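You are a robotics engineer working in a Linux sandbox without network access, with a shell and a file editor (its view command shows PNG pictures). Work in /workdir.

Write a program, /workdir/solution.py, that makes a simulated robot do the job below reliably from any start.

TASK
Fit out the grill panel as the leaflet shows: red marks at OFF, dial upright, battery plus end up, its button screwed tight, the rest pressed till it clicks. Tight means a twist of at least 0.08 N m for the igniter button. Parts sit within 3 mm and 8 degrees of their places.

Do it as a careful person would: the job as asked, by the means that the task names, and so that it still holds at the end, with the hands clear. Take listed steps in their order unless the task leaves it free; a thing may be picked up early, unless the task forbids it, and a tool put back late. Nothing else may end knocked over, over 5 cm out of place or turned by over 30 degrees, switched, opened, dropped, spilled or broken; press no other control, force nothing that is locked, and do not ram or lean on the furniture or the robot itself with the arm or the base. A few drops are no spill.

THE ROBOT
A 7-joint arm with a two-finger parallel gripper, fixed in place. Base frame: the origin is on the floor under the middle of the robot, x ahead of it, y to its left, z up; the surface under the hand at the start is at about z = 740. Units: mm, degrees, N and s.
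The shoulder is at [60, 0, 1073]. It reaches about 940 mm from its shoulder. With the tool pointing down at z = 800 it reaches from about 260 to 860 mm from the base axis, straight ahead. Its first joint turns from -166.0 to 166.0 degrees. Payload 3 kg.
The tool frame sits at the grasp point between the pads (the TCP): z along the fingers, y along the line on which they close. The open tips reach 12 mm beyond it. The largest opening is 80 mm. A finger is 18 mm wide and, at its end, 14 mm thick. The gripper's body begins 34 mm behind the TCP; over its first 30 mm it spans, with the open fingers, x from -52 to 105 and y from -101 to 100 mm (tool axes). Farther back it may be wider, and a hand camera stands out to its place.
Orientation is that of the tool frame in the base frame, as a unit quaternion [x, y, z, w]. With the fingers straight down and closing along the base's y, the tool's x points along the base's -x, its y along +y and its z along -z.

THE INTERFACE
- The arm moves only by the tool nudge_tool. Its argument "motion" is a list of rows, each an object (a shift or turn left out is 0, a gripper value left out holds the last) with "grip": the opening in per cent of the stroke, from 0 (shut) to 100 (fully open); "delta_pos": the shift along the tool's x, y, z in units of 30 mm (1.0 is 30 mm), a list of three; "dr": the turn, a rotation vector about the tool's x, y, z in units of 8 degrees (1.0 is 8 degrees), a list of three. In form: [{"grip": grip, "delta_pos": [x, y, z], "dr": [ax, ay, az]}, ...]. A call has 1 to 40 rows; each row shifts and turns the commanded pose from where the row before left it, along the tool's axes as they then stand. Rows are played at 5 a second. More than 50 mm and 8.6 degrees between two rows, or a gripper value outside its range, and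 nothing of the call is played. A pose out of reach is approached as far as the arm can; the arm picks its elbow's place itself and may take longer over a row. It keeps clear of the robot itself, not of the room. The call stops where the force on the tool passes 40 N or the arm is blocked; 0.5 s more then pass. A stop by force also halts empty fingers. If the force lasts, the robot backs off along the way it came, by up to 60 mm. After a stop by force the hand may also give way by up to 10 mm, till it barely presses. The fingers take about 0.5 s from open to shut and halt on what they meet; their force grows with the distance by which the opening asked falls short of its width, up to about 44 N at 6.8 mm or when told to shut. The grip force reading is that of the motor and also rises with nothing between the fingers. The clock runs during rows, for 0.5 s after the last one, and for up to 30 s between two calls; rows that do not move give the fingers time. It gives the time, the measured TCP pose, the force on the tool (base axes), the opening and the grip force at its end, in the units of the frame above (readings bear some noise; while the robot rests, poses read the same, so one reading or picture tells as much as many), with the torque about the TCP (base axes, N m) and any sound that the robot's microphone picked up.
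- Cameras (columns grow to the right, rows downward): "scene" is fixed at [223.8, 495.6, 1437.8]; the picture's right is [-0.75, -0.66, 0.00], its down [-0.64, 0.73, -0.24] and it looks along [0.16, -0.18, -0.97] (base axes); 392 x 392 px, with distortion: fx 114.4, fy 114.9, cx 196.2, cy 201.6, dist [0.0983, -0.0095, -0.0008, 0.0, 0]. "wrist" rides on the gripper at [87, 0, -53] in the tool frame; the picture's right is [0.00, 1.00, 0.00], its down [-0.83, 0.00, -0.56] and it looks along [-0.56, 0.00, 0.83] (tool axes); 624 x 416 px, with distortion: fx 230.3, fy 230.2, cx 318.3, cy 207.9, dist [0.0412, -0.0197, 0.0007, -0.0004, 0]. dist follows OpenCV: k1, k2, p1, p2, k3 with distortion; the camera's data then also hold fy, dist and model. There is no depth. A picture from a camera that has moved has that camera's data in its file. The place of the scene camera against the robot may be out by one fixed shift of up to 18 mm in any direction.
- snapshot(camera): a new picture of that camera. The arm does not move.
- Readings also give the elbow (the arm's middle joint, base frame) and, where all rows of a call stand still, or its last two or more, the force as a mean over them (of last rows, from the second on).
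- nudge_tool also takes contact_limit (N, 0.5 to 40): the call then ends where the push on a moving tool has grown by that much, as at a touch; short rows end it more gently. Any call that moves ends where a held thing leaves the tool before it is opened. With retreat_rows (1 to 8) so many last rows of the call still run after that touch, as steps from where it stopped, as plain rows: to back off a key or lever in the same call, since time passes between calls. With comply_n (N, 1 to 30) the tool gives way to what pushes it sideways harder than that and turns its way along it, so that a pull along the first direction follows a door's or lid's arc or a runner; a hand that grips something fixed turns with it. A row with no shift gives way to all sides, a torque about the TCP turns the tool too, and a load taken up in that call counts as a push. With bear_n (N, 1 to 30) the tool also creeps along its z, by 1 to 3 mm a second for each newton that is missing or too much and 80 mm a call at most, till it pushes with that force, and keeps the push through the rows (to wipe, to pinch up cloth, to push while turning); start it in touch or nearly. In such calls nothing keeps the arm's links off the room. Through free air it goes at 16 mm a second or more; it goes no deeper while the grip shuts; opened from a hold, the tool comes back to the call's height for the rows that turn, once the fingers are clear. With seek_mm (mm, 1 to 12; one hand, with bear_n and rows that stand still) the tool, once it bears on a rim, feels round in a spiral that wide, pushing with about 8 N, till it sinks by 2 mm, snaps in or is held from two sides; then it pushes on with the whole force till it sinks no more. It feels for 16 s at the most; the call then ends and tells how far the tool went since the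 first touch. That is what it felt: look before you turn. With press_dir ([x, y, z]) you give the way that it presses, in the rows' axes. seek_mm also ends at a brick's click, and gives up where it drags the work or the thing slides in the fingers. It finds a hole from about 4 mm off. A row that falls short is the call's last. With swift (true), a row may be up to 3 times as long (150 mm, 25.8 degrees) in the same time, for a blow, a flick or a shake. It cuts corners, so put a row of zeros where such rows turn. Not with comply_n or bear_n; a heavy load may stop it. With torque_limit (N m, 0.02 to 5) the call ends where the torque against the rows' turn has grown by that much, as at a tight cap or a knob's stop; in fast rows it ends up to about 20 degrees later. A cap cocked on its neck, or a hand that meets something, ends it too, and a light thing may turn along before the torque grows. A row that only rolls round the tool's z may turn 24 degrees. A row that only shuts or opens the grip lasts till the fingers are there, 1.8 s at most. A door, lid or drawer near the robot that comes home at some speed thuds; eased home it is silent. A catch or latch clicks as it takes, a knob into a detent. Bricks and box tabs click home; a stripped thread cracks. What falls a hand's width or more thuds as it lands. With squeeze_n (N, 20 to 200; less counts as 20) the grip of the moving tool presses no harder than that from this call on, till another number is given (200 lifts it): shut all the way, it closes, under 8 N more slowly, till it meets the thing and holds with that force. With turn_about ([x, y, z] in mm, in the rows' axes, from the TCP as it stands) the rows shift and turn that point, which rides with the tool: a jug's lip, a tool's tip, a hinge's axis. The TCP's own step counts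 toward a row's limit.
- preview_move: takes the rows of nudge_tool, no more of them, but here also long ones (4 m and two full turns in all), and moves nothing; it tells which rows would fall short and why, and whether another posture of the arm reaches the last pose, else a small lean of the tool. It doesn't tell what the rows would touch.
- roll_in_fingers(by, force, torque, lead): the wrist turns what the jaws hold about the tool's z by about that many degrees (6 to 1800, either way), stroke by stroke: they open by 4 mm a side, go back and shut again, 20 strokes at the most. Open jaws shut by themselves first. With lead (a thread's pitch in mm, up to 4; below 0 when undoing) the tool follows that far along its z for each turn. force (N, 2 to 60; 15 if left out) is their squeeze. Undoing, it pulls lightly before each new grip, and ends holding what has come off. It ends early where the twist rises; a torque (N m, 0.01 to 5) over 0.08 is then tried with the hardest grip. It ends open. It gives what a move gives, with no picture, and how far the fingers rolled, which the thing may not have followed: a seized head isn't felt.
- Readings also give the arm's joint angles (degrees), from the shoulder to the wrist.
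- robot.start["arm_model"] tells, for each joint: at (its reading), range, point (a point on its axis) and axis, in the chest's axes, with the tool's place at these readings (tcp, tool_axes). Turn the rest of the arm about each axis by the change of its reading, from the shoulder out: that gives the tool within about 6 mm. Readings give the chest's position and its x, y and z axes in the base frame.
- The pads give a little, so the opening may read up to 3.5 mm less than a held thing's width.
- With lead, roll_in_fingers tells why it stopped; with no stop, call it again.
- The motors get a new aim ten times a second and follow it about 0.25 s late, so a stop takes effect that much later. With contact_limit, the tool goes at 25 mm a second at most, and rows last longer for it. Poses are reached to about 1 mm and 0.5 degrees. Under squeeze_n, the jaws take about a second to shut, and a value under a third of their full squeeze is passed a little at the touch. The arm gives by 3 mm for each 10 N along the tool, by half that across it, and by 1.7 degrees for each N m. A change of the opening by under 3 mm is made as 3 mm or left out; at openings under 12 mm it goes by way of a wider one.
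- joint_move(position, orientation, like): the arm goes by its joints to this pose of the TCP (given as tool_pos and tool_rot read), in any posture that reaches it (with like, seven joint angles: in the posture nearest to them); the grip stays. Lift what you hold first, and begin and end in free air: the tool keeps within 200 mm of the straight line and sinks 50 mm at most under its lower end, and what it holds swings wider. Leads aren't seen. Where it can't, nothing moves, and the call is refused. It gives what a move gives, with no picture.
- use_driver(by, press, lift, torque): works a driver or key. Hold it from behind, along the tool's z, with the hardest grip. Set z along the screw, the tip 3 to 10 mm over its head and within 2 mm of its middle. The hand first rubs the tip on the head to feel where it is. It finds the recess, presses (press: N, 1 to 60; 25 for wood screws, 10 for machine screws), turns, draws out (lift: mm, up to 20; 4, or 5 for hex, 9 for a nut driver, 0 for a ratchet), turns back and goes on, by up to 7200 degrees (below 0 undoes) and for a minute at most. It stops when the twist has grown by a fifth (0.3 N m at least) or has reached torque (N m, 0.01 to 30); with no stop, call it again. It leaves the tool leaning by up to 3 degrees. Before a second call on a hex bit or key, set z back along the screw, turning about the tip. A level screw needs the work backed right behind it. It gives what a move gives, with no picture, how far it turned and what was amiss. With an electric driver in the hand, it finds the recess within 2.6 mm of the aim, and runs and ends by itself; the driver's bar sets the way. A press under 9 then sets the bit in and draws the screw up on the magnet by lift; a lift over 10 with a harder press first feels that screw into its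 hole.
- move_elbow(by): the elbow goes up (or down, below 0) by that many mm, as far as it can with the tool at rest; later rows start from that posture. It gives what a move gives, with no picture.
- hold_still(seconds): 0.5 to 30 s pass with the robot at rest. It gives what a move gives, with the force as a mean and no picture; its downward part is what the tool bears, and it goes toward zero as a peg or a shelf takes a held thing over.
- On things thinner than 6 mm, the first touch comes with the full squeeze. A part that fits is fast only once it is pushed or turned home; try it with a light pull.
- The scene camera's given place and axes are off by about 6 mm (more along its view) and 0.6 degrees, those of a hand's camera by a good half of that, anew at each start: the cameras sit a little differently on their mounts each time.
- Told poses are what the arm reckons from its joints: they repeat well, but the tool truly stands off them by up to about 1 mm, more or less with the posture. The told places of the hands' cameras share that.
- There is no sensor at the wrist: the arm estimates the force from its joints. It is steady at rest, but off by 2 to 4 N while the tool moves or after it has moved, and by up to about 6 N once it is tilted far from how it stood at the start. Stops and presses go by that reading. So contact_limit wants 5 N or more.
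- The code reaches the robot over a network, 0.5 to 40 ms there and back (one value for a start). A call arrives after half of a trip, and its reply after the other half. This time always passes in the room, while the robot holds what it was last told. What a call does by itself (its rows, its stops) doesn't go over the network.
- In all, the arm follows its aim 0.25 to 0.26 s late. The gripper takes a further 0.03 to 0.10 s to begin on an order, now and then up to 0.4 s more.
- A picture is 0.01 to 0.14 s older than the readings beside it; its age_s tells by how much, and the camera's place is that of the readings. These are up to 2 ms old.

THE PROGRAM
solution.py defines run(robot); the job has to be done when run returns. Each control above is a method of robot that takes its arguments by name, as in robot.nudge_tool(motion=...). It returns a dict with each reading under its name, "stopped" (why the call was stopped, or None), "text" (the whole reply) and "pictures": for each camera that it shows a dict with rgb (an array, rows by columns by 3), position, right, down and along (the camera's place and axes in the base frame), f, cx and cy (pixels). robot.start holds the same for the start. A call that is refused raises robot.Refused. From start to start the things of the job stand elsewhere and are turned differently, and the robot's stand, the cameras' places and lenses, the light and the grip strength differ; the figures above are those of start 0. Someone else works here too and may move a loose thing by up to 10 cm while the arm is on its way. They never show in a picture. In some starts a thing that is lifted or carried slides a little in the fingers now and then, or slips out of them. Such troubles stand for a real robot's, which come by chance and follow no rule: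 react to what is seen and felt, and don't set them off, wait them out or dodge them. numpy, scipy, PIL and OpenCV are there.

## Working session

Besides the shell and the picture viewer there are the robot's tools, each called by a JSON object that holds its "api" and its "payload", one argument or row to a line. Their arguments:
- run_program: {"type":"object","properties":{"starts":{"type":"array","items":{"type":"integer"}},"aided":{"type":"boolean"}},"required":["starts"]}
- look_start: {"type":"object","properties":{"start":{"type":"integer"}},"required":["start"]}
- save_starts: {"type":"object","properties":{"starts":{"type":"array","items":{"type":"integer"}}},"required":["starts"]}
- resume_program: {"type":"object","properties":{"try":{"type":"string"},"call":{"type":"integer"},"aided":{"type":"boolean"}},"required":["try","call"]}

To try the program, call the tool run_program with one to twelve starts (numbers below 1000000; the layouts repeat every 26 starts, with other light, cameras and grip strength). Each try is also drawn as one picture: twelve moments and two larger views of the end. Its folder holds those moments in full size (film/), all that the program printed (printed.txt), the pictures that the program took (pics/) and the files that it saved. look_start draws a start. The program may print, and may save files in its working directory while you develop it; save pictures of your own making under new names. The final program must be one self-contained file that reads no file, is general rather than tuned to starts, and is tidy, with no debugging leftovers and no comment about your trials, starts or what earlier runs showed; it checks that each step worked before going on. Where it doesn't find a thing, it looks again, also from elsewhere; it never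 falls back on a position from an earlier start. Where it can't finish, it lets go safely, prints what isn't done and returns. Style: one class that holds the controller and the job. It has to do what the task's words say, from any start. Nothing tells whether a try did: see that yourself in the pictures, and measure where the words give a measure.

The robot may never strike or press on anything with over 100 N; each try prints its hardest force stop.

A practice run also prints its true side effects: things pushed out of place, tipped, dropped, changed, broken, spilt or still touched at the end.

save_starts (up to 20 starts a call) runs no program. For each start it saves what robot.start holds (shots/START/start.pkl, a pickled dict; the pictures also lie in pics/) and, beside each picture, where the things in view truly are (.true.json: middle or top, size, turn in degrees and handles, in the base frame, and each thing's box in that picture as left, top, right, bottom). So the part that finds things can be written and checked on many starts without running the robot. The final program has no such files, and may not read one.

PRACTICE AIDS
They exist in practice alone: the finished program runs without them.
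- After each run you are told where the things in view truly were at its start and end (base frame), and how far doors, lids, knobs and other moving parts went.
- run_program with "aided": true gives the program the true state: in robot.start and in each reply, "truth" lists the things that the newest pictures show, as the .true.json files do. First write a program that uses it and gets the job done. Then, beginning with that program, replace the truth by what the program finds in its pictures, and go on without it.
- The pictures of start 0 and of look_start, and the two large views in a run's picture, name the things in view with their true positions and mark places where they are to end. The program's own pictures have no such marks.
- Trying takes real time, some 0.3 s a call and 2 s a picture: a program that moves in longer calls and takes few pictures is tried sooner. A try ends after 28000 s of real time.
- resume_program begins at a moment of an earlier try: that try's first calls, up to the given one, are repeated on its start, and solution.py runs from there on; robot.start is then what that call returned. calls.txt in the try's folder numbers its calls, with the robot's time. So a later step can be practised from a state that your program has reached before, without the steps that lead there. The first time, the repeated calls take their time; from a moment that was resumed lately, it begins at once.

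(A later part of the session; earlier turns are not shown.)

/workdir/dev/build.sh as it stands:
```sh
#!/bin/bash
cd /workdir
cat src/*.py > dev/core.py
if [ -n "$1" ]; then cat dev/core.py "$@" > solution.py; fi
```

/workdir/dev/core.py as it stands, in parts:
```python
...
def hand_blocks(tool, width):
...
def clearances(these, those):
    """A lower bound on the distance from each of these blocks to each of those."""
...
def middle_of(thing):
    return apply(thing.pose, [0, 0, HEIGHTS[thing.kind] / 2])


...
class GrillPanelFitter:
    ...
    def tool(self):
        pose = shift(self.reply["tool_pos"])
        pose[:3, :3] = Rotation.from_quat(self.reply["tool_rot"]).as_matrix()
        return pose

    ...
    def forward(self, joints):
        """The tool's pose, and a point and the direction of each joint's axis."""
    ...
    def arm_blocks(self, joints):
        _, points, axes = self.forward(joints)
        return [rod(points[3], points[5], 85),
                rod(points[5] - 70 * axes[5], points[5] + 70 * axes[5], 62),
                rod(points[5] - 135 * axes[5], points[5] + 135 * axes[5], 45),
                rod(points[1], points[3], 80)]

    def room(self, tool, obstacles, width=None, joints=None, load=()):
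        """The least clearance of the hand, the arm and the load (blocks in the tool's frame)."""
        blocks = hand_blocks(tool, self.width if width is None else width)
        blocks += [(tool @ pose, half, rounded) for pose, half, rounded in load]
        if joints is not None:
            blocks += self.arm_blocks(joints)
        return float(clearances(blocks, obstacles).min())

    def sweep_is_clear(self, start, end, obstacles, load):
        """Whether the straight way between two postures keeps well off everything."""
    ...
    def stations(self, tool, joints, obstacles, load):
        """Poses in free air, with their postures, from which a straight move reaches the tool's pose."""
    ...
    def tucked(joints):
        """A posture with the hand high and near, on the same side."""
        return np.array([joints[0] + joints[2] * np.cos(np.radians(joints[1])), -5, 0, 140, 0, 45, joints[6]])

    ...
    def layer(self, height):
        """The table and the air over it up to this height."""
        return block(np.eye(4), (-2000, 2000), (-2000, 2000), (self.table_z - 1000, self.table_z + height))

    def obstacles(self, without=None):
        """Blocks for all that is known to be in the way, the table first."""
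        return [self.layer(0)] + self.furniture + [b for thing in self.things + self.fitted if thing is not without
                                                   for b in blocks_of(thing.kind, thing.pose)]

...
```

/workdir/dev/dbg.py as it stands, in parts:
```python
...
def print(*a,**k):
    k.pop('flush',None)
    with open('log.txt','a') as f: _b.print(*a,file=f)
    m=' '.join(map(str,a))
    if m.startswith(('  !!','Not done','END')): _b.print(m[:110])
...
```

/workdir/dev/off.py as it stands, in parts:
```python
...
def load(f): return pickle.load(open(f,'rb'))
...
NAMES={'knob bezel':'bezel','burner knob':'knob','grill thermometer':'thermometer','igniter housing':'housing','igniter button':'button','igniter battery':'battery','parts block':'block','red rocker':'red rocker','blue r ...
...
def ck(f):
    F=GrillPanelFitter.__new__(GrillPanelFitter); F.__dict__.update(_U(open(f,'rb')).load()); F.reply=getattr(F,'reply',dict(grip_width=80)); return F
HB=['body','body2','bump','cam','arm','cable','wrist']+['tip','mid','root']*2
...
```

```bash
cd /workdir && for s in 73 70; do echo ==== $s; cut -c1-170 runs/030_start$s/log.txt | grep -v "^  panel\|^  lowered True" | awk -v s=$s 'BEGIN{p=0} (s==73 && /pic92/)||(s==70 && /=== thermometer/){p=1} p' | grep -v "bear12\|bear4 " | head -120; done
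```

```text
==== 73
  found housing tilt 0 r=532 pic92 [err [ 0.7 -0.4  0.3] yaw 0.8 tilt 0]
  plan c=0.4 lean 0->0 open 53.07481686841643/53.07481686841643 to seat (1s)
  picked w=19.1 [err [ 0.6 -0.1  0. ] yaw -1.4 tilt 0]
  held pic94 tight 0.42 [-0.   0.1  0. ] [ 0.  -0.   3.7] loose 0.74 [-1.5  0.   4.2] [ 2.1 -0.   2.5] [err [ 0.9 -0.2  0.4] yaw 2.1 tilt 0]
  lowered False off [ 1.1 -0.5 35. ] F=[0.6, 0.4, -1.0]
  into True h=1.8
      << heard: snap >> t=1213.2
    bear15 moved [-0.6  0.  -1.3] Fz=15.8 
    bear23 moved [ 0.   0.  -0.1] Fz=21.5 
    bear30 moved [ 0.   0.  -0.1] Fz=28.4 
    bear6 moved [-0.1  0.   0.1] Fz=4.8 
  check pic95 0.91 [-0.1 -0.1  0.2] [ 0.1 -0.2 -1.8] seat[err [ 0.7 -0.6  0.3] yaw -0.1 tilt 0]
=== housing done t=1223 call=614
  found battery tilt 0 r=792 pic97 [err [ 1.  -0.4  0.6] yaw -0.4 tilt 0]
  plan c=0.6 lean 0->0 open 36.13580779149369/36.13580779149369 to seat (2s)
  picked w=13.0 [err [ 0.8 -0.7  0.7] yaw -0.1 tilt 0]
  held pic99 tight 0.57 [ 0.  -0.8  0. ] [ 0.3 -0.   0.7] loose 0.70 [-0.7 -0.7  1.3] [ 0.3  0.4 -7.5] [err [ 0.3 -0.3  1.6] yaw 0.3 tilt 1]
  into True h=0.5
  check pic100 0.93 [-0.   0.   0.7] [-0.  -0.1  3.8] seat[err [0.7 0.4 0.5] yaw -0.1 tilt 0]
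=== battery done t=1276 call=641
  found button tilt 0 r=668 pic102 [err [ 0.7 -1.2 -0.7] yaw -0.3 tilt 0]
  plan c=0.6 lean 0->0 open 50.007481690462406/50.007481690462406 to seat (3s)
  picked w=27.1 [err [ 0.3 -1.9 -0.7] yaw -0.1 tilt 0]
  held pic104 tight 0.25 [-0.1  0.2 -0. ] [-0.  -0.   0.4] loose 0.65 [-4.3  0.   2.9] [-1.1  0.7  0.5] [err [ 3.7  0.6 -3.2] yaw 0.4 tilt 0]
  lowered False off [0.1 0.5 1.9] F=[-0.2, -0.5, -0.9]
  into True h=2.0
  !! the button does not come tight (pic104 call 665)
survey red rocker81 blue rocker81 block button180
  found button tilt 180 r=403 pic116 [err [ 0.3 -0.4 -0.1] yaw 0.2 tilt 180]
  plan c=5.1 lean 47->31 open 50.06757652631161/50.06757652631161 to 90 (3s)
  picked w=27.2 [err [ 0.4 -0.5 -0.1] yaw -0.2 tilt 180]
  lowered False off [-0.3 -0.2 -0.3] F=[0.8, 0.1, -0.1]
  found button tilt 90 r=492 pic119 [err [ 1.  -0.1  0.3] yaw 0.0 tilt 90]
  plan c=0.3 lean 0->0 open 50.06757092792907/50.06757092792907 to 90 (4s)
  picked w=26.8 [err [-0.3 -0.2  0.1] yaw -0.1 tilt 90]
  lowered False off [ 0.7  0.3 -0.7] F=[0.2, -0.2, -0.2]
  found button tilt 90 r=487 pic122 [err [ 0.8 -0.5  0.3] yaw -0.4 tilt 90]
  plan c=4.5 lean 33->48 open 50.067557825967455/50.067557825967455 to 0 (2s)
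  picked w=27.0 [err [ 0.3 -1.4  0.9] yaw 0.1 tilt 90]
  lowered False off [0.3 0.2 0.9] F=[0.3, 0.3, -1.5]
  found button tilt 0 r=486 pic125 [err [ 0.1 -1.1 -0.7] yaw 0.1 tilt 0]
  plan c=0.6 lean 0->0 open 50.007481690462406/50.007481690462406 to seat (2s)
  picked w=27.2 [err [ 0.7 -2.  -0.8] yaw 0.3 tilt 0]
  held pic127 tight 0.44 [0.2 0.2 0. ] [ -0.    0.  -10.9] loose 0.67 [-4.6  0.1  2.6] [-1.  -0.5  1.1] [err [ 2.5  0.4 -0.8] yaw -0.1 tilt 0]
  lowered False off [ 1.3  0.2 -0.3] F=[-0.7, -1.0, -1.0]
  into True h=-0.3
  rolled 1085.0 z=-4.6
    bear15 moved [ 0.1  0.1 -0.1] Fz=13.2 
    bear23 moved [ 0.   0.  -0.2] Fz=23.5 
    bear30 moved [ 0.   0.5 -2.1] Fz=31.1 
    bear6 moved [0. 0. 0.] Fz=6.2 
  rolled 2.0 z=0.2
  check pic128 0.68 [-0.1 -0.1 -0.8] [ 0.1 -0.   1.6] seat[err [ 0.7 -0.6  0.1] yaw -0.1 tilt 0]
=== button done t=1635 call=791
  found red rocker tilt 81 r=539 pic130 [err [1.  0.3 0.7] yaw 4.8 tilt 81]
  plan c=2.3 lean 45->33 open 53.0/53.0 to 0 (2s)
  picked w=30.4 [err [ 1.1 -0.   0.3] yaw 2.6 tilt 81]
  lowered False off [-0.2 -0.5  0.3] F=[1.1, 0.3, -0.3]
  found red rocker tilt 0 r=530 pic133 [err [ 0.9 -0.4 -0.1] yaw 0.1 tilt 0]
  plan c=0.4 lean 0->0 open 53.0/53.0 to seat (1s)
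  picked w=24.1 [err [ 0.3  0.  -0.7] yaw 0.1 tilt 0]
  held pic135 tight 0.50 [-0.2  0.1 -0. ] [ 0. -0.  0.] loose 0.79 [-1.8  0.1  0.7] [ 0.  -3.7 -0. ] [err [ 2.6 -1.3 -0.2] yaw 0.1 tilt 1]
  lowered False off [ 0.6 -0.  16.7] F=[-1.9, -2.5, 1.5]
  into True h=0.8
    bear15 moved [ 0.2  0.2 -0.7] Fz=15.5 
      << heard: snap >> t=1722.1
    bear23 moved [-0.7 -0.1 -0.9] Fz=23.9 
    bear30 moved [0.  0.1 0. ] Fz=30.2 
    bear6 moved [0. 0. 0.] Fz=6.8 
  check pic136 0.85 [ 0.2  0.1 -0. ] [-0.1  0.2  0. ] seat[err [ 0.2  0.1 -0.1] yaw -0.1 tilt 0]
=== red rocker done t=1730 call=844
  found blue rocker tilt 81 r=529 pic138 [err [ 1.4 -0.3  1.1] yaw 2.6 tilt 81]
  plan c=0.8 lean 10->10 open 54.14435706399493/54.14435706399493 to 81 (4s)
  picked w=29.2 [err [ 1.5 -0.2  1.1] yaw 3.9 tilt 81]
  lowered False off [ 0.3  0.1 -0. ] F=[-0.2, 0.6, -2.1]
  found blue rocker tilt 81 r=472 pic141 [err [1.2 0.2 0.9] yaw 1.9 tilt 81]
  plan c=2.4 lean 45->32 open 53.0/53.0 to 0 (2s)
  picked w=30.4 [err [ 1.  -0.4  0.4] yaw 0.2 tilt 81]
  lowered False off [0.3 0.5 1.2] F=[2.1, -1.1, -1.3]
  found blue rocker tilt 0 r=470 pic144 [err [ 1.1 -0.4  0. ] yaw -0.1 tilt 0]
  plan c=0.5 lean 0->0 open 46.0/46.0 to seat (1s)
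  picked w=17.2 [err [ 1.5 -0.  -0.3] yaw 0.0 tilt 0]
  held pic146 tight 0.62 [-0.   0.3  0. ] [-0. -0. -0.] loose 0.88 [-2.5  0.3  1.5] [-1.3 -0.  -0. ] [err [ 2.4  1.4 -1.9] yaw -0.1 tilt 0]
  lowered False off [ 0.1  0.1 15.6] F=[-0.5, 0.3, -0.6]
      << heard: snap >> t=1842.9
  into True h=-1.6
    bear15 moved [0. 0. 0.] Fz=14.4 
    bear23 moved [0. 0. 0.] Fz=22.1 
    bear30 moved [ 0.  -0.1 -0.1] Fz=32.0 
    bear6 moved [0. 0. 0.] Fz=6.5 
  check pic147 0.85 [ 0.  -0.1  0.6] [ 0.2  0.  -0.2] seat[err [-0.1 -0.4 -0.1] yaw -0.1 tilt 0]
=== blue rocker done t=1855 call=916
END t=1855 real=2883s
==== 70
=== thermometer the thermometer did not go into its place t=1472 call=676
Not done: the thermometer: the thermometer did not go into its place
  found housing tilt 83 r=429 pic94 [err [-0.3 -0.5 -0.4] yaw 1.4 tilt 83]
  plan c=3.1 lean 45->34 open 53.07481686841643/53.07481686841643 to 0 (2s)
  picked w=22.1 [err [-1.  -0.2 -1. ] yaw -0.4 tilt 83]
  lowered False off [-0.2  0.5  0.2] F=[-0.7, 1.0, -0.4]
  found housing tilt 0 r=450 pic97 [err [-0.  -0.3  0.1] yaw -9.0 tilt 0]
  plan c=0.4 lean 0->0 open 53.008283300154815/53.008283300154815 to seat (1s)
  picked w=19.0 [err [-0.5 -0.   0.2] yaw -9.6 tilt 0]
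  held pic99 tight 0.69 [0.  0.6 0. ] [-0.1 -0.2  1.1] loose 0.81 [-2.1  0.6  1.2] [-0.5 -0.   4.7] [err [-0.3 -0.7  0.2] yaw -7.8 tilt 0]
  lowered False off [-0.6 -0.5 36.3] F=[3.6, 2.6, -0.7]
  into False h=35.5
  held pic100 tight 0.45 [-0. -0.  0.] [-0.  -0.   3.6] loose 0.55 [ 5.7  0.1 -0.2] [ 5.1 -1.4 -1.3] [err [-1.8 -4.2 -1.1] yaw -15.6 tilt 0]
  lowered False off [-0.6  0.7 34.8] F=[1.0, -0.2, 0.6]
  into False h=35.4
  held pic101 tight 0.46 [-0.1 -0.3  0. ] [-0.   0.   2.9] loose 0.58 [-0.6 -0.3  0. ] [ 0.7 -0.2  3.1] [err [-0.7 -1.7 -1.8] yaw -14.9 tilt 2]
  lowered False off [-0.3 -0.3 34.6] F=[-1.0, 2.1, -0.5]
  into False h=35.9
  held pic102 tight 0.39 [ 0.  0. -0.] [-0.  -0.1 -4. ] loose 0.86 [-11.6  -0.5   1. ] [-4.1  2.  12.6] [err [ 1.8  5.2 -2.7] yaw -2.4 tilt 9]
  lowered False off [ 0.6 -0.  33.7] F=[1.3, 0.8, -1.5]
  into False h=32.1
  !! the housing did not go into its place (pic102 call 751)
  lowered False off [-0.  -1.  -3.7] F=[1.3, 0.4, 1.3]
  found housing tilt 0 r=444 pic104 [err [0.1 0.3 0.1] yaw -4.0 tilt 0]
  plan c=0.4 lean 0->0 open 53.07481686841643/53.07481686841643 to seat (2s)
  picked w=19.0 [err [ 0.1  0.1 -0. ] yaw 1.8 tilt 0]
  held pic106 tight 0.59 [-0.  -0.1  0. ] [-0. -0. -3.] loose 0.85 [-1.9 -0.1  0.7] [-0.  -1.4 -0.5] [err [-0.5  0.5 -1.2] yaw 1.5 tilt 0]
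  lowered False off [-0.1  0.3 35. ] F=[0.7, 1.1, 0.0]
  into True h=0.0
      << heard: snap >> t=1694.1
    bear15 moved [ 0.2 -0.4 -1.2] Fz=15.5 
    bear23 moved [0.1 0.  0. ] Fz=28.0 
    bear30 moved [0. 0. 0.] Fz=32.4 
    bear6 moved [-0.1  0.   0. ] Fz=5.0 
  check pic107 0.93 [-0.  -0.1  0.6] [ 0.2 -0.   0.4] seat[err [-0.8 -0.1 -0.2] yaw -0.1 tilt 0]
=== housing done t=1704 call=787
  found battery tilt 0 r=719 pic109 [err [-0.6 -0.9  0.2] yaw 0.0 tilt 0]
  plan c=0.6 lean 0->0 open 36.13580779149369/36.13580779149369 to seat (2s)
  picked w=12.9 [err [-0.5 -0.8  0.3] yaw -0.3 tilt 0]
  held pic111 tight 0.66 [-0.2  0.1 -0. ] [-0. -0. 10.] loose 0.74 [-1.2  0.2  0.3] [-0.  -0.3 -0.8] [err [ 0.2 -0.4  0.2] yaw -0.3 tilt 1]
  into True h=0.2
  check pic112 0.80 [ 0. -0.  0.] [ 0.   0.1 -0.3] seat[err [ 0.2 -1.1  0.1] yaw -0.1 tilt 0]
=== battery done t=1743 call=811
  found button tilt 0 r=589 pic114 [err [-0.2 -0.5 -0.8] yaw -0.4 tilt 0]
  plan c=0.6 lean 0->0 open 50.007481690462406/50.007481690462406 to seat (3s)
  picked w=27.2 [err [-0.6 -1.3 -0.7] yaw 0.2 tilt 0]
  held pic116 tight 0.33 [ 0.1 -0.1  0. ] [ 0.  -0.  -1.9] loose 0.69 [-4.   0.   3.6] [-1.1  0.6 -0.2] [err [-0.2  3.2 -3.4] yaw -0.5 tilt 0]
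  lowered False off [ 0.3 -0.1  2.5] F=[1.5, 2.2, 0.3]
  into True h=2.4
  !! the button does not come tight (pic116 call 833)
survey blue rocker81 red rocker81 thermometer54 block button90
  found button tilt 90 r=586 pic128 [err [-0.7 -0.6 -0.9] yaw -0.3 tilt 88]
  plan c=0.5 lean 0->0 open 50.06757253028758/50.06757253028758 to 90 (4s)
  picked w=26.9 [err [-0.5  0.9 -0.9] yaw -0.2 tilt 88]
  lowered False off [ 0.1  0.3 -0.6] F=[0.9, 1.8, 0.8]
  found button tilt 90 r=490 pic131 [err [-0.3 -1.1  0.2] yaw -0.1 tilt 90]
  plan c=5.7 lean 30->48 open 50.06757649416177/50.06757649416177 to 0 (1s)
  picked w=26.9 [err [-0.2 -0.5  0.7] yaw -0.3 tilt 90]
  lowered False off [-0.1  0.4  1. ] F=[-0.9, 0.9, -0.9]
  found button tilt 0 r=493 pic134 [err [-0.4 -0.9 -1. ] yaw -0.3 tilt 0]
  plan c=0.6 lean 0->0 open 50.06757652631161/50.06757652631161 to seat (4s)
  picked w=26.9 [err [-0.1 -1.6 -1. ] yaw 0.4 tilt 0]
  held pic136 tight 0.41 [-0.1 -0.2 -0. ] [-0.   0.1  1.9] loose 0.71 [-4.4 -0.4  3.3] [-1.  -0.   0.3] [err [ 0.2  3.2 -3.3] yaw -0.1 tilt 0]
  lowered False off [ 0.4 -0.7  2. ] F=[1.3, 1.2, -0.4]
  into True h=2.0
  !! the button does not come tight (pic136 call 926)
  found button tilt 90 r=528 pic140 [err [-0.5 -0.5 -0.3] yaw 0.4 tilt 90]
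  plan c=0.3 lean 0->0 open 50.06757487432462/50.06757487432462 to 90 (5s)
  picked w=26.9 [err [-0.4 -1.5 -0.5] yaw -0.1 tilt 90]
  lowered False off [ 0.4  0.3 -0.4] F=[-0.2, 0.9, 0.4]
  found button tilt 90 r=495 pic143 [err [-0.2 -0.6  0.1] yaw 0.2 tilt 90]
  plan c=4.4 lean 33->48 open 50.067562697034546/50.067562697034546 to 0 (1s)
  picked w=27.4 [err [-0.  -1.3  0.9] yaw -0.1 tilt 90]
  lowered False off [-0.3 -0.3  1.4] F=[-0.9, -0.2, 0.2]
  found button tilt 0 r=409 pic146 [err [ 0.1 -0.8 -1.1] yaw 0.4 tilt 0]
  plan c=0.6 lean 0->0 open 50.007481690462406/50.007481690462406 to seat (4s)
  picked w=26.6 [err [ 0.2 -1.2 -1.1] yaw -0.1 tilt 0]
  held pic148 tight 0.24 [-0.  -0.3 -0. ] [ 0.  -0.1  0.4] loose 0.75 [-3.8  0.   2.7] [-0.7 -0.2 -1.3] [err [ 1.   3.  -3.5] yaw -0.3 tilt 0]
  lowered False off [-0.3  0.1  2.7] F=[1.7, 2.0, 0.5]
  into True h=2.7
  !! the button does not come tight (pic148 call 998)
  found button tilt 180 r=539 pic152 [err [ 0.8 -4.8  2.9] yaw 0.2 tilt 144]
  plan c=3.4 lean 47->43 open 36.007481690462406/50.007481690462406 to 90 (6s)
  !! the button is no longer where it was (pic153 call 1010)
  found button tilt 90 r=536 pic155 [err [-0.7 -1.9  3.8] yaw -0.2 tilt 144]
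  plan c=6.2 lean 33->45 open 50.067576427997956/50.067576427997956 to 0 (2s)
  !! the button is no longer where it was (pic156 call 1018)
  found button tilt 90 r=535 pic158 [err [-1.8 -0.6  3.7] yaw 0.2 tilt 144]
  plan c=5.2 lean 33->49 open 50.06757565259288/50.06757565259288 to 0 (1s)
  !! the button is no longer where it was (pic159 call 1028)
=== button the button is no longer where it was t=2200 call=1028
Not done: the button: the button is no longer where it was
  found red rocker tilt 81 r=584 pic161 [err [-0.2 -0.5  1.1] yaw 0.6 tilt 81]
  plan c=0.9 lean 15->15 open 53.0/53.0 to 81 (4s)
  picked w=30.0 [err [-0.4  0.6  0.8] yaw -0.3 tilt 81]
  lowered False off [0.2 0.1 0.1] F=[0.3, 1.6, -1.2]
  found red rocker tilt 81 r=529 pic164 [err [-0.5 -0.4  0.5] yaw -1.5 tilt 81]
  plan c=3.0 lean 27->50 open 53.0/53.0 to 0 (2s)
  picked w=31.1 [err [-0.  -0.8  0. ] yaw 0.7 tilt 81]
  lowered False off [-0.2  0.6 -0.3] F=[-0.1, 1.4, 0.7]
  found red rocker tilt 0 r=409 pic167 [err [ 0.1 -0.2 -0.2] yaw 0.2 tilt 0]
  plan c=0.3 lean 0->0 open 46.0/46.0 to 0 (3s)
  picked w=22.7 [err [ 0.5  0.4 -0.5] yaw -0.1 tilt 0]
  lowered False off [ 0.5  0.6 -0.3] F=[1.0, -0.4, -1.3]
  found red rocker tilt 0 r=449 pic170 [err [ 0.7 -0.2 -0.7] yaw 0.4 tilt 0]
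  plan c=0.3 lean 0->0 open 46.0/46.0 to 0 (2s)
  picked w=22.7 [err [-0.2 -1.  -1. ] yaw 0.1 tilt 0]
  lowered False off [ 0.5 -0.6 -0.8] F=[0.6, 0.5, -0.2]
  found red rocker tilt 0 r=450 pic173 [err [-0.  -1.  -0.2] yaw 0.2 tilt 0]
  plan c=0.2 lean 0->0 open 46.0/46.0 to 0 (2s)
  picked w=22.7 [err [-0.8 -1.5 -0.6] yaw -0.5 tilt 0]
  lowered False off [-0.2 -0.8 -0.5] F=[-3.8, 5.9, 11.2]
  found red rocker tilt 0 r=449 pic176 [err [ 0.1 -0.5  0. ] yaw -0.5 tilt 0]
  plan c=0.2 lean 0->0 open 46.0/46.0 to 0 (2s)
  picked w=22.7 [err [ 0.1 -1.  -0.4] yaw -0.5 tilt 0]
  lowered False off [-0.1 -0.5 -0.3] F=[-0.3, 2.8, 0.3]
  found red rocker tilt 0 r=449 pic179 [err [ 0.1 -0.2 -0.1] yaw -0.1 tilt 0]
  plan c=0.2 lean 0->0 open 46.0/46.0 to 0 (2s)
  picked w=22.7 [err [-0.3 -0.2 -0.5] yaw -0.4 tilt 0]
  lowered False off [-0.   0.1 -0.3] F=[-0.7, -0.1, -1.7]
```

```bash
cd /workdir && for s in 56 53; do echo ==== $s; cut -c1-150 runs/030_start$s/log.txt | grep "!!\|===\|CHECK\|loose 0.[0-9]* \[[^]]* [3-9]\.[0-9]\]" | uniq | head -50; done; grep -h "seek_mm" runs/030_start*/calls.log | sed 's/.*stopped/stopped/' | cut -c1-260 | sed 's/[0-9.]\+/N/g' | cut -d'|' -f1 | sort | uniq -c | sort -rn | head
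```

```text
==== 56
=== bezel done t=143 call=62
  held pic22 tight 0.10 [ 0.1 -0.2  0. ] [-0.   0.  -0.4] loose 0.79 [ 0.1 -0.2  4.3] [-0.2  0.6 -7.2] [err [ 0.1 -0.5  0.3] yaw 0.8 tilt 0]
=== bezel done t=209 call=92
=== bezel done t=300 call=141
=== knob done t=353 call=172
  !! the knob is no longer where it was (pic39 call 181)
=== knob done t=425 call=212
=== knob done t=483 call=246
  !! the thermometer slipped out of the fingers (pic55 call 283)
  !! the thermometer is no longer where it was (pic60 call 295)
  !! the thermometer is no longer where it was (pic79 call 344)
  !! the thermometer is no longer where it was (pic82 call 359)
CHECKPOINT travel277 call 359 t 803.3
  !! no clear way to a pose (pic82 call 359)
CHECKPOINT travel277 call 359 t 803.3
  !! no clear way to a pose (pic82 call 359)
CHECKPOINT travel277 call 359 t 803.3
  !! no clear way to a pose (pic82 call 359)
CHECKPOINT travel277 call 359 t 803.3
  !! no clear way to a pose (pic82 call 359)
CHECKPOINT travel277 call 359 t 803.3
  !! no clear way to a pose (pic82 call 359)
=== thermometer no clear way to a pose t=803 call=359
CHECKPOINT travel277 call 359 t 803.3
  !! no clear way to a pose (pic82 call 359)
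CHECKPOINT travel277 call 359 t 803.3
  !! no clear way to a pose (pic82 call 359)
CHECKPOINT travel277 call 359 t 803.3
  !! no clear way to a pose (pic82 call 359)
CHECKPOINT travel277 call 359 t 803.3
  !! no clear way to a pose (pic82 call 359)
CHECKPOINT travel277 call 359 t 803.3
  !! no clear way to a pose (pic82 call 359)
CHECKPOINT travel277 call 359 t 803.3
  !! no clear way to a pose (pic82 call 359)
CHECKPOINT travel277 call 359 t 803.3
  !! no clear way to a pose (pic82 call 359)
CHECKPOINT travel277 call 359 t 803.3
  !! no clear way to a pose (pic82 call 359)
CHECKPOINT travel277 call 359 t 803.3
  !! no clear way to a pose (pic82 call 359)
CHECKPOINT travel277 call 359 t 803.3
  !! no clear way to a pose (pic82 call 359)
=== housing no clear way to a pose t=803 call=359
CHECKPOINT travel277 call 359 t 803.3
  !! no clear way to a pose (pic82 call 359)
CHECKPOINT travel277 call 359 t 803.3
  !! no clear way to a pose (pic82 call 359)
CHECKPOINT travel277 call 359 t 803.3
  !! no clear way to a pose (pic82 call 359)
==== 53
=== bezel done t=125 call=58
=== bezel done t=172 call=86
=== bezel done t=220 call=115
  !! the knob is no longer where it was (pic29 call 123)
=== knob done t=287 call=153
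=== knob done t=337 call=182
  !! the knob is no longer where it was (pic42 call 191)
  !! the knob is no longer where it was (pic45 call 200)
  !! the knob is no longer where it was (pic48 call 209)
  !! the knob is no longer where it was (pic51 call 218)
  !! the knob is no longer where it was (pic54 call 227)
  !! the knob is no longer where it was (pic57 call 236)
  !! the knob is no longer where it was (pic60 call 245)
  !! the knob is no longer where it was (pic63 call 254)
  !! the knob is no longer where it was (pic66 call 263)
  !! the knob is no longer where it was (pic69 call 272)
=== knob the knob is no longer where it was t=511 call=272
  !! the thermometer did not go into its place (pic76 call 334)
  held pic80 tight 0.11 [ 0.1  0.1 -0. ] [-0.   0.   7.6] loose 0.85 [-6.  -0.   6.6] [ 1.9 -3.9 -1.9] [err [ 0.1 -0.9 -0.3] yaw 0.1 tilt 5]
  !! the thermometer did not go into its place (pic83 call 401)
  held pic88 tight 0.21 [-0.   0.2 -0. ] [ 0.  -0.   2.3] loose 0.70 [ 3.6 -0.2  3.4] [-0.9  2.4 -4.4] [err [-0.5  0.7  0.2] yaw -0.3 tilt 1]
  held pic90 tight 0.14 [ 0.  -0.7  0. ] [-0.1 -0.1 -3.9] loose 0.28 [-8.   0.   3.6] [ 2.9 -7.4 -3.3] [err [  5.1 -12.6  -7.1] yaw 19.3 tilt 54]
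  !! the thermometer did not go into its place (pic90 call 469)
  !! the thermometer did not go into its place (pic103 call 582)
  held pic107 tight 0.14 [ 0.1 -0.1 -0. ] [-0.  -0.  -3.5] loose 0.83 [-3.5 -0.   4.7] [-0.3  2.2 -0.5] [err [-0.6  1.6 -0.5] yaw 0.6 tilt 3]
  !! the thermometer did not go into its place (pic110 call 649)
  held pic114 tight 0.17 [ 0.1  0.3 -0. ] [-0.1 -0.   6.4] loose 0.82 [-4.4  0.1  5.2] [-0.8  3.   0.3] [err [ 0.5  0.6 -0.5] yaw -0.0 tilt 4]
  !! the thermometer slipped out of the fingers (pic117 call 709)
  !! the hand did not get to its place: the held thing left the tool; the commanded pose is now the measured one (pic117 call 710)
=== thermometer it was not found t=1581 call=764
=== housing done t=1778 call=864
=== battery done t=1818 call=890
  !! the button does not come tight (pic159 call 914)
=== button it was not found t=2003 call=978
=== red rocker done t=2132 call=1051
=== blue rocker done t=2254 call=1124
     84 stopped in row N: it sank and bears again, or is held from two sides; the commanded pose is now the measured one
     37 N nudge_tool {'motion': N, 'bear_n': N, 'seek_mm': N} time: N 
      2 stopped in row N: the force on the tool passed its limit at N N (the readings are from after the stop); the commanded pose is now the measured one
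```

```bash
cd /workdir && grep -h "left the tool" runs/*/calls.log | cut -c1-420 | head; grep -h "seek_mm" runs/030_start73/calls.log | head -2 | cut -c1-900; cat > /tmp/t.py <<'E'
import sys; sys.path.insert(0,'/workdir/dev')
from off import *
from collections import Counter
C=Counter()
for s in range(26):
    T={}
    for f in glob.glob(f'/workdir/shots/{s}/**/*.true.json',recursive=True):
        d=json.load(open(f)); d=d['things'] if isinstance(d,dict) else d
        for t in d: T[(t['name'],tuple(t.get('centre',())))]=t
    for t in T.values():
        if t['name'] in NAMES: C[(NAMES[t['name']],t.get('tilt'))]+=1
print(sorted(C.items()))
E
python3 /tmp/t.py
```

```text
710 joint_move {} time: 1481.0 | tool_pos: [567.1, 106.1, 852.8] | tool_rot: [0.739, -0.671, -0.052, -0.041] | force: [0.9, 1.0, -0.9] | ft_torque: [-0.19, 0.13, 0.25] | grip_width: 0.0 | grip_force: 30.3 | joint angles: [8.3, 16.5, 2.5, 133.7, 13.7, 30.3, -96.7] | elbow: [227.0, 28.0, 1352.0] | chest position: [-0.1, 0.0, 1073.0] | chest axes: [[1.0, 0.0, 0.0], [0.0, 1.0, 0.0], [0.0, 0.0, 1.0]] | stops so far: 4, th
283 nudge_tool {'motion': 5} time: 571.1 | tool_pos: [589.3, 115.3, 791.8] | tool_rot: [0.024, 0.917, 0.01, -0.399] | force: [-0.6, 1.1, -2.2] | ft_torque: [0.05, 0.37, -0.13] | grip_width: 2.7 | grip_force: 40.5 | joint angles: [8.5, 50.9, 0.5, 83.8, 8.3, 91.6, 8.7] | elbow: [353.9, 44.9, 1207.9] | joints allow a turn about the tool's z of: [120.0, -250.0] | chest position: [0.2, -0.2, 1073.1] | chest axes: [[1.0, 0
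204 nudge_tool {'motion': 6, 'bear_n': 12, 'seek_mm': 3} time: 349.1 | tool_pos: [540.7, 362.3, 828.0] | tool_rot: [0.991, 0.133, 0.003, 0.001] | force: [0.7, 0.3, 1.0] | mean force: [-0.9, -1.37, 6.57] | ft_torque: [-0.15, 0.02, -0.13] | grip_width: 37.2 | grip_force: 37.6 | joint angles: [36.4, 29.9, 0.6, 115.9, -1.0, 34.0, -157.4] | elbow: [243.9, 137.0, 1305.8] | joints allow a turn about the tool's z of: [310.0, -90.0] | the tool went since the first touch: [-0.5, -0.2, -10.9] | chest position: [0.1, -0.1, 1073.1] | chest axes: [[1.0, 0.0, 0.0], [0.0, 1.0, 0.0], [0.0, 0.0, 1.0]] | stops so far: 1, the hardest at 43 N | stopped in row 6: it sank and bears again, or is held from two sides; the commanded pose is now the measured one
327 nudge_tool {'motion': 6, 'bear_n': 12, 'seek_mm': 3} time: 606.2 | tool_pos: [372.9, 525.7, 821.8] | tool_rot: [0.797, -0.57, -0.147, -0.136] | force: [0.8, 0.5, 0.2] | mean force: [0.12, -0.99, 6.79] | ft_torque: [-0.11, 0.09, -0.22] | grip_width: 48.5 | grip_force: 38.1 | joint angles: [52.3, 30.3, 8.1, 121.1, 44.8, 16.3, -92.0] | elbow: [191.0, 189.0, 1305.1] | joints allow a turn about the tool's z of: [220.0, -190.0] | the tool went since the first touch: [-1.9, -1.7, -3.1] | chest position: [-0.0, -0.1, 1072.9] | chest axes: [[1.0, 0.0, 0.0], [0.0, 1.0, 0.0001], [0.0, -0.0001, 1.0]] | stops so far: 1, the hardest at 43 N | stopped in row 6: it sank and bears again, or is held from two sides; the commanded pose is now the measured one
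[(('battery', 0), 24), (('bezel', 0), 78), (('block', 0), 6), (('blue rocker', 81), 26), (('button', 0), 26), (('housing', 0), 1), (('housing', 83), 25), (('knob', 0), 78), (('red rocker', 81), 25), (('thermometer', 0), 20), (('thermometer', 54), 3), (('thermometer', 90), 2), (('thermometer', 180), 1)]
```

```bash
cd /workdir && grep -H "passed its limit" runs/030_start*/calls.log | sed 's/| ft_torque.*stopped in/ stopped in/; s/tool_rot[^|]*|//' | cut -c1-330; grep -B8 -A3 "thermometer slipped" runs/030_start56/log.txt | cut -c1-170;  sed -n '/^27[6-9] /p;/^28[0-4] /p' runs/030_start56/calls.log | sed 's/| ft_torque.*grip_width/ w/; s/tool_rot[^|]*|//; s/| joint angles.*chest axes[^|]*//' | cut -c1-300; grep -B6 -A3 "thermometer slipped" runs/030_start53/log.txt | cut -c1-170
```

```text
runs/030_start53/calls.log:51 nudge_tool {'motion': 6, 'bear_n': 12, 'seek_mm': 3} time: 111.9 | tool_pos: [567.4, 33.9, 811.1] |  force: [-1.0, -0.7, 1.9] | mean force: [-0.19, -0.48, 6.79]  stopped in row 6: the force on the tool passed its limit at 40 N (the readings are from after the stop); the commanded pose is now the mea
runs/030_start53/calls.log:54 nudge_tool {'motion': 8, 'bear_n': 30} time: 118.8 | tool_pos: [567.9, 34.2, 811.0] |  force: [-3.5, 1.5, 1.7] | mean force: [-11.14, -0.97, 28.8]  stopped in row 8: the force on the tool passed its limit at 59 N (the readings are from after the stop); the commanded pose is now the measured one
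runs/030_start53/calls.log:111 nudge_tool {'motion': 8, 'bear_n': 30} time: 213.9 | tool_pos: [567.1, -126.2, 808.6] |  force: [-0.4, 0.7, -1.9] | mean force: [-12.1, 4.26, 28.28]  stopped in row 7: the force on the tool passed its limit at 40 N (the readings are from after the stop); the commanded pose is now the measured one
runs/030_start53/calls.log:145 nudge_tool {'motion': 6, 'contact_limit': 8} time: 269.4 | tool_pos: [567.4, 34.6, 838.5] |  force: [-1.1, 0.1, -1.4]  stopped in row 3: the force on the tool passed its limit at 40 N (the readings are from after the stop); the commanded pose is now the measured one
runs/030_start53/calls.log:838 nudge_tool {'motion': 11, 'contact_limit': 8} time: 1713.3 | tool_pos: [566.6, -197.7, 849.1] |  force: [-0.1, 0.9, -0.9]  stopped in row 3: the force on the tool passed its limit at 40 N (the readings are from after the stop); the commanded pose is now the measured one
runs/030_start70/calls.log:111 nudge_tool {'motion': 8, 'bear_n': 30} time: 207.3 | tool_pos: [603.2, -19.3, 813.5] |  force: [2.0, -0.5, -0.6] | mean force: [-8.94, 0.67, 27.27]  stopped in row 3: the force on the tool passed its limit at 42 N (the readings are from after the stop); the commanded pose is now the measured one
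runs/030_start70/calls.log:749 nudge_tool {'motion': 6, 'bear_n': 12, 'seek_mm': 5} time: 1637.6 | tool_pos: [602.2, -90.5, 847.9] |  force: [2.2, 0.5, -0.4] | mean force: [0.55, 0.75, 7.23]  stopped in row 6: the force on the tool passed its limit at 40 N (the readings are from after the stop); the commanded pose is now the mea
runs/030_start73/calls.log:82 nudge_tool {'motion': 8, 'bear_n': 30} time: 160.6 | tool_pos: [484.3, 419.1, 809.0] |  force: [-2.7, -4.3, 2.5] | mean force: [-6.54, -7.42, 27.04]  stopped in row 7: the force on the tool passed its limit at 43 N (the readings are from after the stop); the commanded pose is now the measured one
runs/030_start73/calls.log:573 nudge_tool {'motion': 11, 'contact_limit': 8} time: 1147.5 | tool_pos: [589.8, 313.4, 848.8] |  force: [0.2, -0.2, -1.1]  stopped in row 3: the force on the tool passed its limit at 40 N (the readings are from after the stop); the commanded pose is now the measured one
  found thermometer tilt 180 r=764 pic51 [err [-0.2 -0.5 -0.3] yaw -178.3 tilt 180]
  plan c=1.7 lean 18->36 open 72.12067236841358/72.12067236841358 to seat (1s)
  plan c=1.3 lean 0->0 open 72.01336016154/72.01336016154 to 180 (17s)
  picked w=48.6 [err [ 0.9  0.  -0.3] yaw -179.9 tilt 180]
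  lowered False off [ 0.5 -0.4  0.2] F=[-0.8, 0.5, 1.6]
  found thermometer tilt 180 r=539 pic54 [err [ 0.3  0.5 -0.5] yaw 88.9 tilt 180]
  plan c=1.6 lean 21->33 open 72.12067236841358/72.12067236841358 to seat (1s)
  plan c=3.1 lean 47->39 open 72.12067236841358/72.12067236841358 to 90 (9s)
  !! the thermometer slipped out of the fingers (pic55 call 283)
  found thermometer tilt 90 r=563 pic59 [err [ 35.4   9.8 -82.3] yaw 55.7 tilt 141]
  plan c=2.5 lean 24->30 open 72.04374453538438/58.04374453538438 to seat (1s)
  plan c=1.1 lean 0->36 open 72.04374453538438/72.04374453538438 to 54 (3s)
276 joint_move {} time: 562.1 | tool_pos: [625.3, 114.7, 820.4] |  force: [0.7, -0.4, -0.7]  w: 71.5 | grip_force: 0.0 
277 nudge_tool {'motion': 2} time: 563.0 | tool_pos: [624.5, 114.6, 790.9] |  force: [-0.6, 0.3, -1.0]  w: 71.5 | grip_force: 0.0 
279 nudge_tool {'motion': 7, 'contact_limit': 10} time: 565.4 | tool_pos: [605.5, 115.0, 771.1] |  force: [-0.2, -0.3, -0.2]  w: 71.5 | grip_force: 0.1 
280 nudge_tool {'motion': 4, 'contact_limit': 10} time: 566.7 | tool_pos: [594.8, 116.3, 762.2] |  force: [0.0, 1.3, -0.3]  w: 71.5 | grip_force: 0.0 
281 nudge_tool {'motion': 3, 'contact_limit': 10} time: 567.9 | tool_pos: [589.2, 115.9, 756.8] |  force: [-0.6, 0.1, 0.6]  w: 71.5 | grip_force: 0.0 
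282 nudge_tool {'motion': 1} time: 569.3 | tool_pos: [589.2, 115.5, 756.0] |  force: [-0.4, -0.1, 0.4] | mean force: [-0.45, -0.02, 0.62]  w: 48.6 | grip_force: 41.3 
283 nudge_tool {'motion': 5} time: 571.1 | tool_pos: [589.3, 115.3, 791.8] |  force: [-0.6, 1.1, -2.2]  w: 2.7 | grip_force: 40.5 | stopped in row 5: the held thing left the tool; the commanded pose is now the measured one
284 nudge_tool {'motion': 2} time: 572.4 | tool_pos: [588.9, 115.3, 821.9] |  force: [-0.4, 1.0, -1.9]  w: 2.2 | grip_force: 40.6 
    bear12 moved [-1.4 -3.4 -2. ] Fz=0.1 stopped in row 6: it sank and bears again, or is h
    bear12 moved [ 1.1  1.9 -0.5] Fz=-0.2 stopped in row 6: it sank and bears again, or is h
  into False h=9.6
    bear4 moved [0.1 0.  0. ] Fz=3.5 
  held pic117 tight 0.43 [ 0.1 -0.3 -0. ] [ 0.1  0.1 -0.5] loose 0.83 [-1.1 -0.1 -0.6] [-0.2  2.1  0.5] [err [-0.5  0.7  0.3] yaw 0.4 tilt 3]
  panel [-0.3  0.  -0. ]
  !! the thermometer slipped out of the fingers (pic117 call 709)
  !! the hand did not get to its place: the held thing left the tool; the commanded pose is now the measured one (pic117 call 710)
survey block housing83 button blue rocker81 battery knob red rocker81
survey block housing83 button blue rocker81 battery knob red rocker81
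```

```bash
cd /workdir && dev/build.sh && cat > /tmp/t.py <<'E'
import sys; sys.path.insert(0,'/workdir/dev')
from off import *
F=ck('/workdir/runs/030_start56/travel277.ck')
print(F.tool[:3,3],F.joints,F.width,F.held,F.dropped)
obs=F.obstacles(); 
print([(t.kind,t.tilt,middle_of(t).round()) for t in F.things])
st=F.stations(F.tool,F.joints,obs,[]); print([(s[0]) for s in st])
t,j=F.extra; print(t[:3,3],j)
en=F.stations(t,j,obs,[]); print([s[0] for s in en])
for a in st:
    print(a[0],F.room(a[1],obs+[F.layer(35)],joints=a[2]),F.room(F.forward(a[2])[0],obs+[F.layer(35)],joints=a[2]), F.sweep_is_clear(a[2],F.tucked(a[2]),obs+[F.layer(35)],[]))
for a in en:
    print(a[0],F.room(a[1],obs+[F.layer(35)],joints=a[2]), F.sweep_is_clear(a[2],F.tucked(a[2]),obs+[F.layer(35)],[]))
E
OMP_NUM_THREADS=1 python3 /tmp/t.py; tail -3 runs/030_start56/calls.log | cut -c1-200
```

```text
[390.1 297.6 797.7] [109.7  37.8 -49.2 154.6  18.5 -10.6  57.3] 72.1 None None
[('block', 0, array([811., 243., 759.])), ('blue rocker', 81, array([463., 205., 751.])), ('button', 0, array([703., 226., 753.])), ('battery', 0, array([830., 208., 785.])), ('housing', 83, array([512., 305., 754.])), ('red rocker', 81, array([362., 375., 751.])), ('knob', 90, array([416., 298., 759.]))]
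[30, 30, 30, 70, 70, 70, 100, 100, 100, 160]
[486.09 215.56 853.96] [ 26.86  20.56  -0.01 123.24  -0.05  60.2   -0.08]
[0, 30, 30, 30, 70, 70, 70, 100, 100, 100, 160, 160, 160]
30 38.03492917706524 38.01814972834916 False
30 33.444551920749404 33.426867919400024 False
30 29.248132612661607 29.226010606457407 False
70 78.03492917706524 78.02091523920353 False
70 67.32404891232818 67.30919935636985 False
70 57.53240386012351 57.50417766240162 False
100 108.03492917706524 108.01921106352779 False
100 92.73367165601223 92.71444667708136 False
100 78.74560729571999 78.71913882671322 False
160 167.90437929314646 167.8969973980878 False
0 64.66002307362919 True
30 94.66002307362919 True
30 92.06638680290723 True
30 85.87322650922556 True
70 131.37365244870148 True
70 108.60820510861126 True
70 114.15749775668746 True
100 146.98578110965047 True
100 136.0145688378893 True
100 135.37070119228395 True
160 204.66002307362916 True
160 184.6646637004953 True
160 177.7971080634768 True
356 joint_move {} time: 799.9 | tool_pos: [359.4, 293.3, 829.4] | tool_rot: [-0.375, 0.922, -0.092, 0.034] | force: [-0.7, -0.6, 0.1] | ft_torque: [0.25, -0.16, -0.24] | grip_width: 72.1 | grip_force:
357 joint_move {} time: 801.8 | tool_pos: [391.0, 299.0, 899.7] | tool_rot: [0.06, 0.96, -0.015, 0.275] | force: [0.3, 0.6, 0.2] | ft_torque: [0.09, -0.03, -0.16] | grip_width: 72.1 | grip_force: 0.1 
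358 nudge_tool {'motion': 5} time: 803.3 | tool_pos: [390.1, 297.6, 797.7] | tool_rot: [0.054, 0.959, -0.016, 0.276] | force: [-0.3, 0.1, 1.6] | ft_torque: [0.38, -0.03, -0.16] | grip_width: 72.1 | gr
```

```bash
cd /workdir && cat > /tmp/t.py <<'E'
import sys; sys.path.insert(0,'/workdir/dev')
from off import *
F=ck('/workdir/runs/030_start56/travel277.ck')
obs=F.obstacles()+[F.layer(35)]
st=F.stations(F.tool,F.joints,F.obstacles(),[])
for a in (st[3],st[-1]):
  s,e=a[2],F.tucked(a[2]); print(s,e)
  for sh in np.linspace(0,1,8):
    q=s+(e-s)*sh; tool=F.forward(q)[0]
    c=clearances(hand_blocks(tool,72)+F.arm_blocks(q),obs); i,j=np.unravel_index(c.argmin(),c.shape)
    print(round(sh,2),tool[:3,3].round(),round(c.min()),(HB+['fore','w1','w2','upper'])[i],j,len(obs))
print(F.panel.round(2))
E
OMP_NUM_THREADS=1 python3 /tmp/t.py
```

```text
[131.84  35.95 -67.66 155.21  45.06   2.28  32.57] [ 77.07  -5.     0.   140.     0.    45.    32.57]
0.0 [390. 298. 868.] 78 tip 52 53
0.14 [345. 321. 823.] 31 tip 52 53
0.29 [296. 350. 803.] 12 tip 52 53
0.43 [251. 381. 808.] 18 tip 52 53
0.57 [214. 410. 832.] 45 tip 52 53
0.71 [188. 434. 872.] 83 tip 52 53
0.86 [172. 452. 921.] 132 tip 52 53
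1.0 [166. 460. 975.] 177 tip 9 53
[153.44  53.7  -92.6  154.06  57.92  27.77  19.75] [ 98.62  -5.     0.   140.     0.    45.    19.75]
0.0 [390. 298. 958.] 168 tip 9 53
0.14 [347. 303. 869.] 70 tip 52 53
0.29 [282. 318. 809.] 8 tip 52 53
0.43 [209. 343. 784.] -16 tip 52 53
0.57 [137. 377. 795.] -2 tip 52 53
0.71 [ 75. 413. 835.] 44 tip 52 53
0.86 [ 26. 445. 898.] 110 tip 52 53
1.0 [-11. 467. 975.] 188 tip 52 53
[[  0.71   0.71   0.   497.63]
 [ -0.71   0.71   0.   454.15]
 [  0.     0.     1.   794.67]
 [  0.     0.     0.     1.  ]]
```

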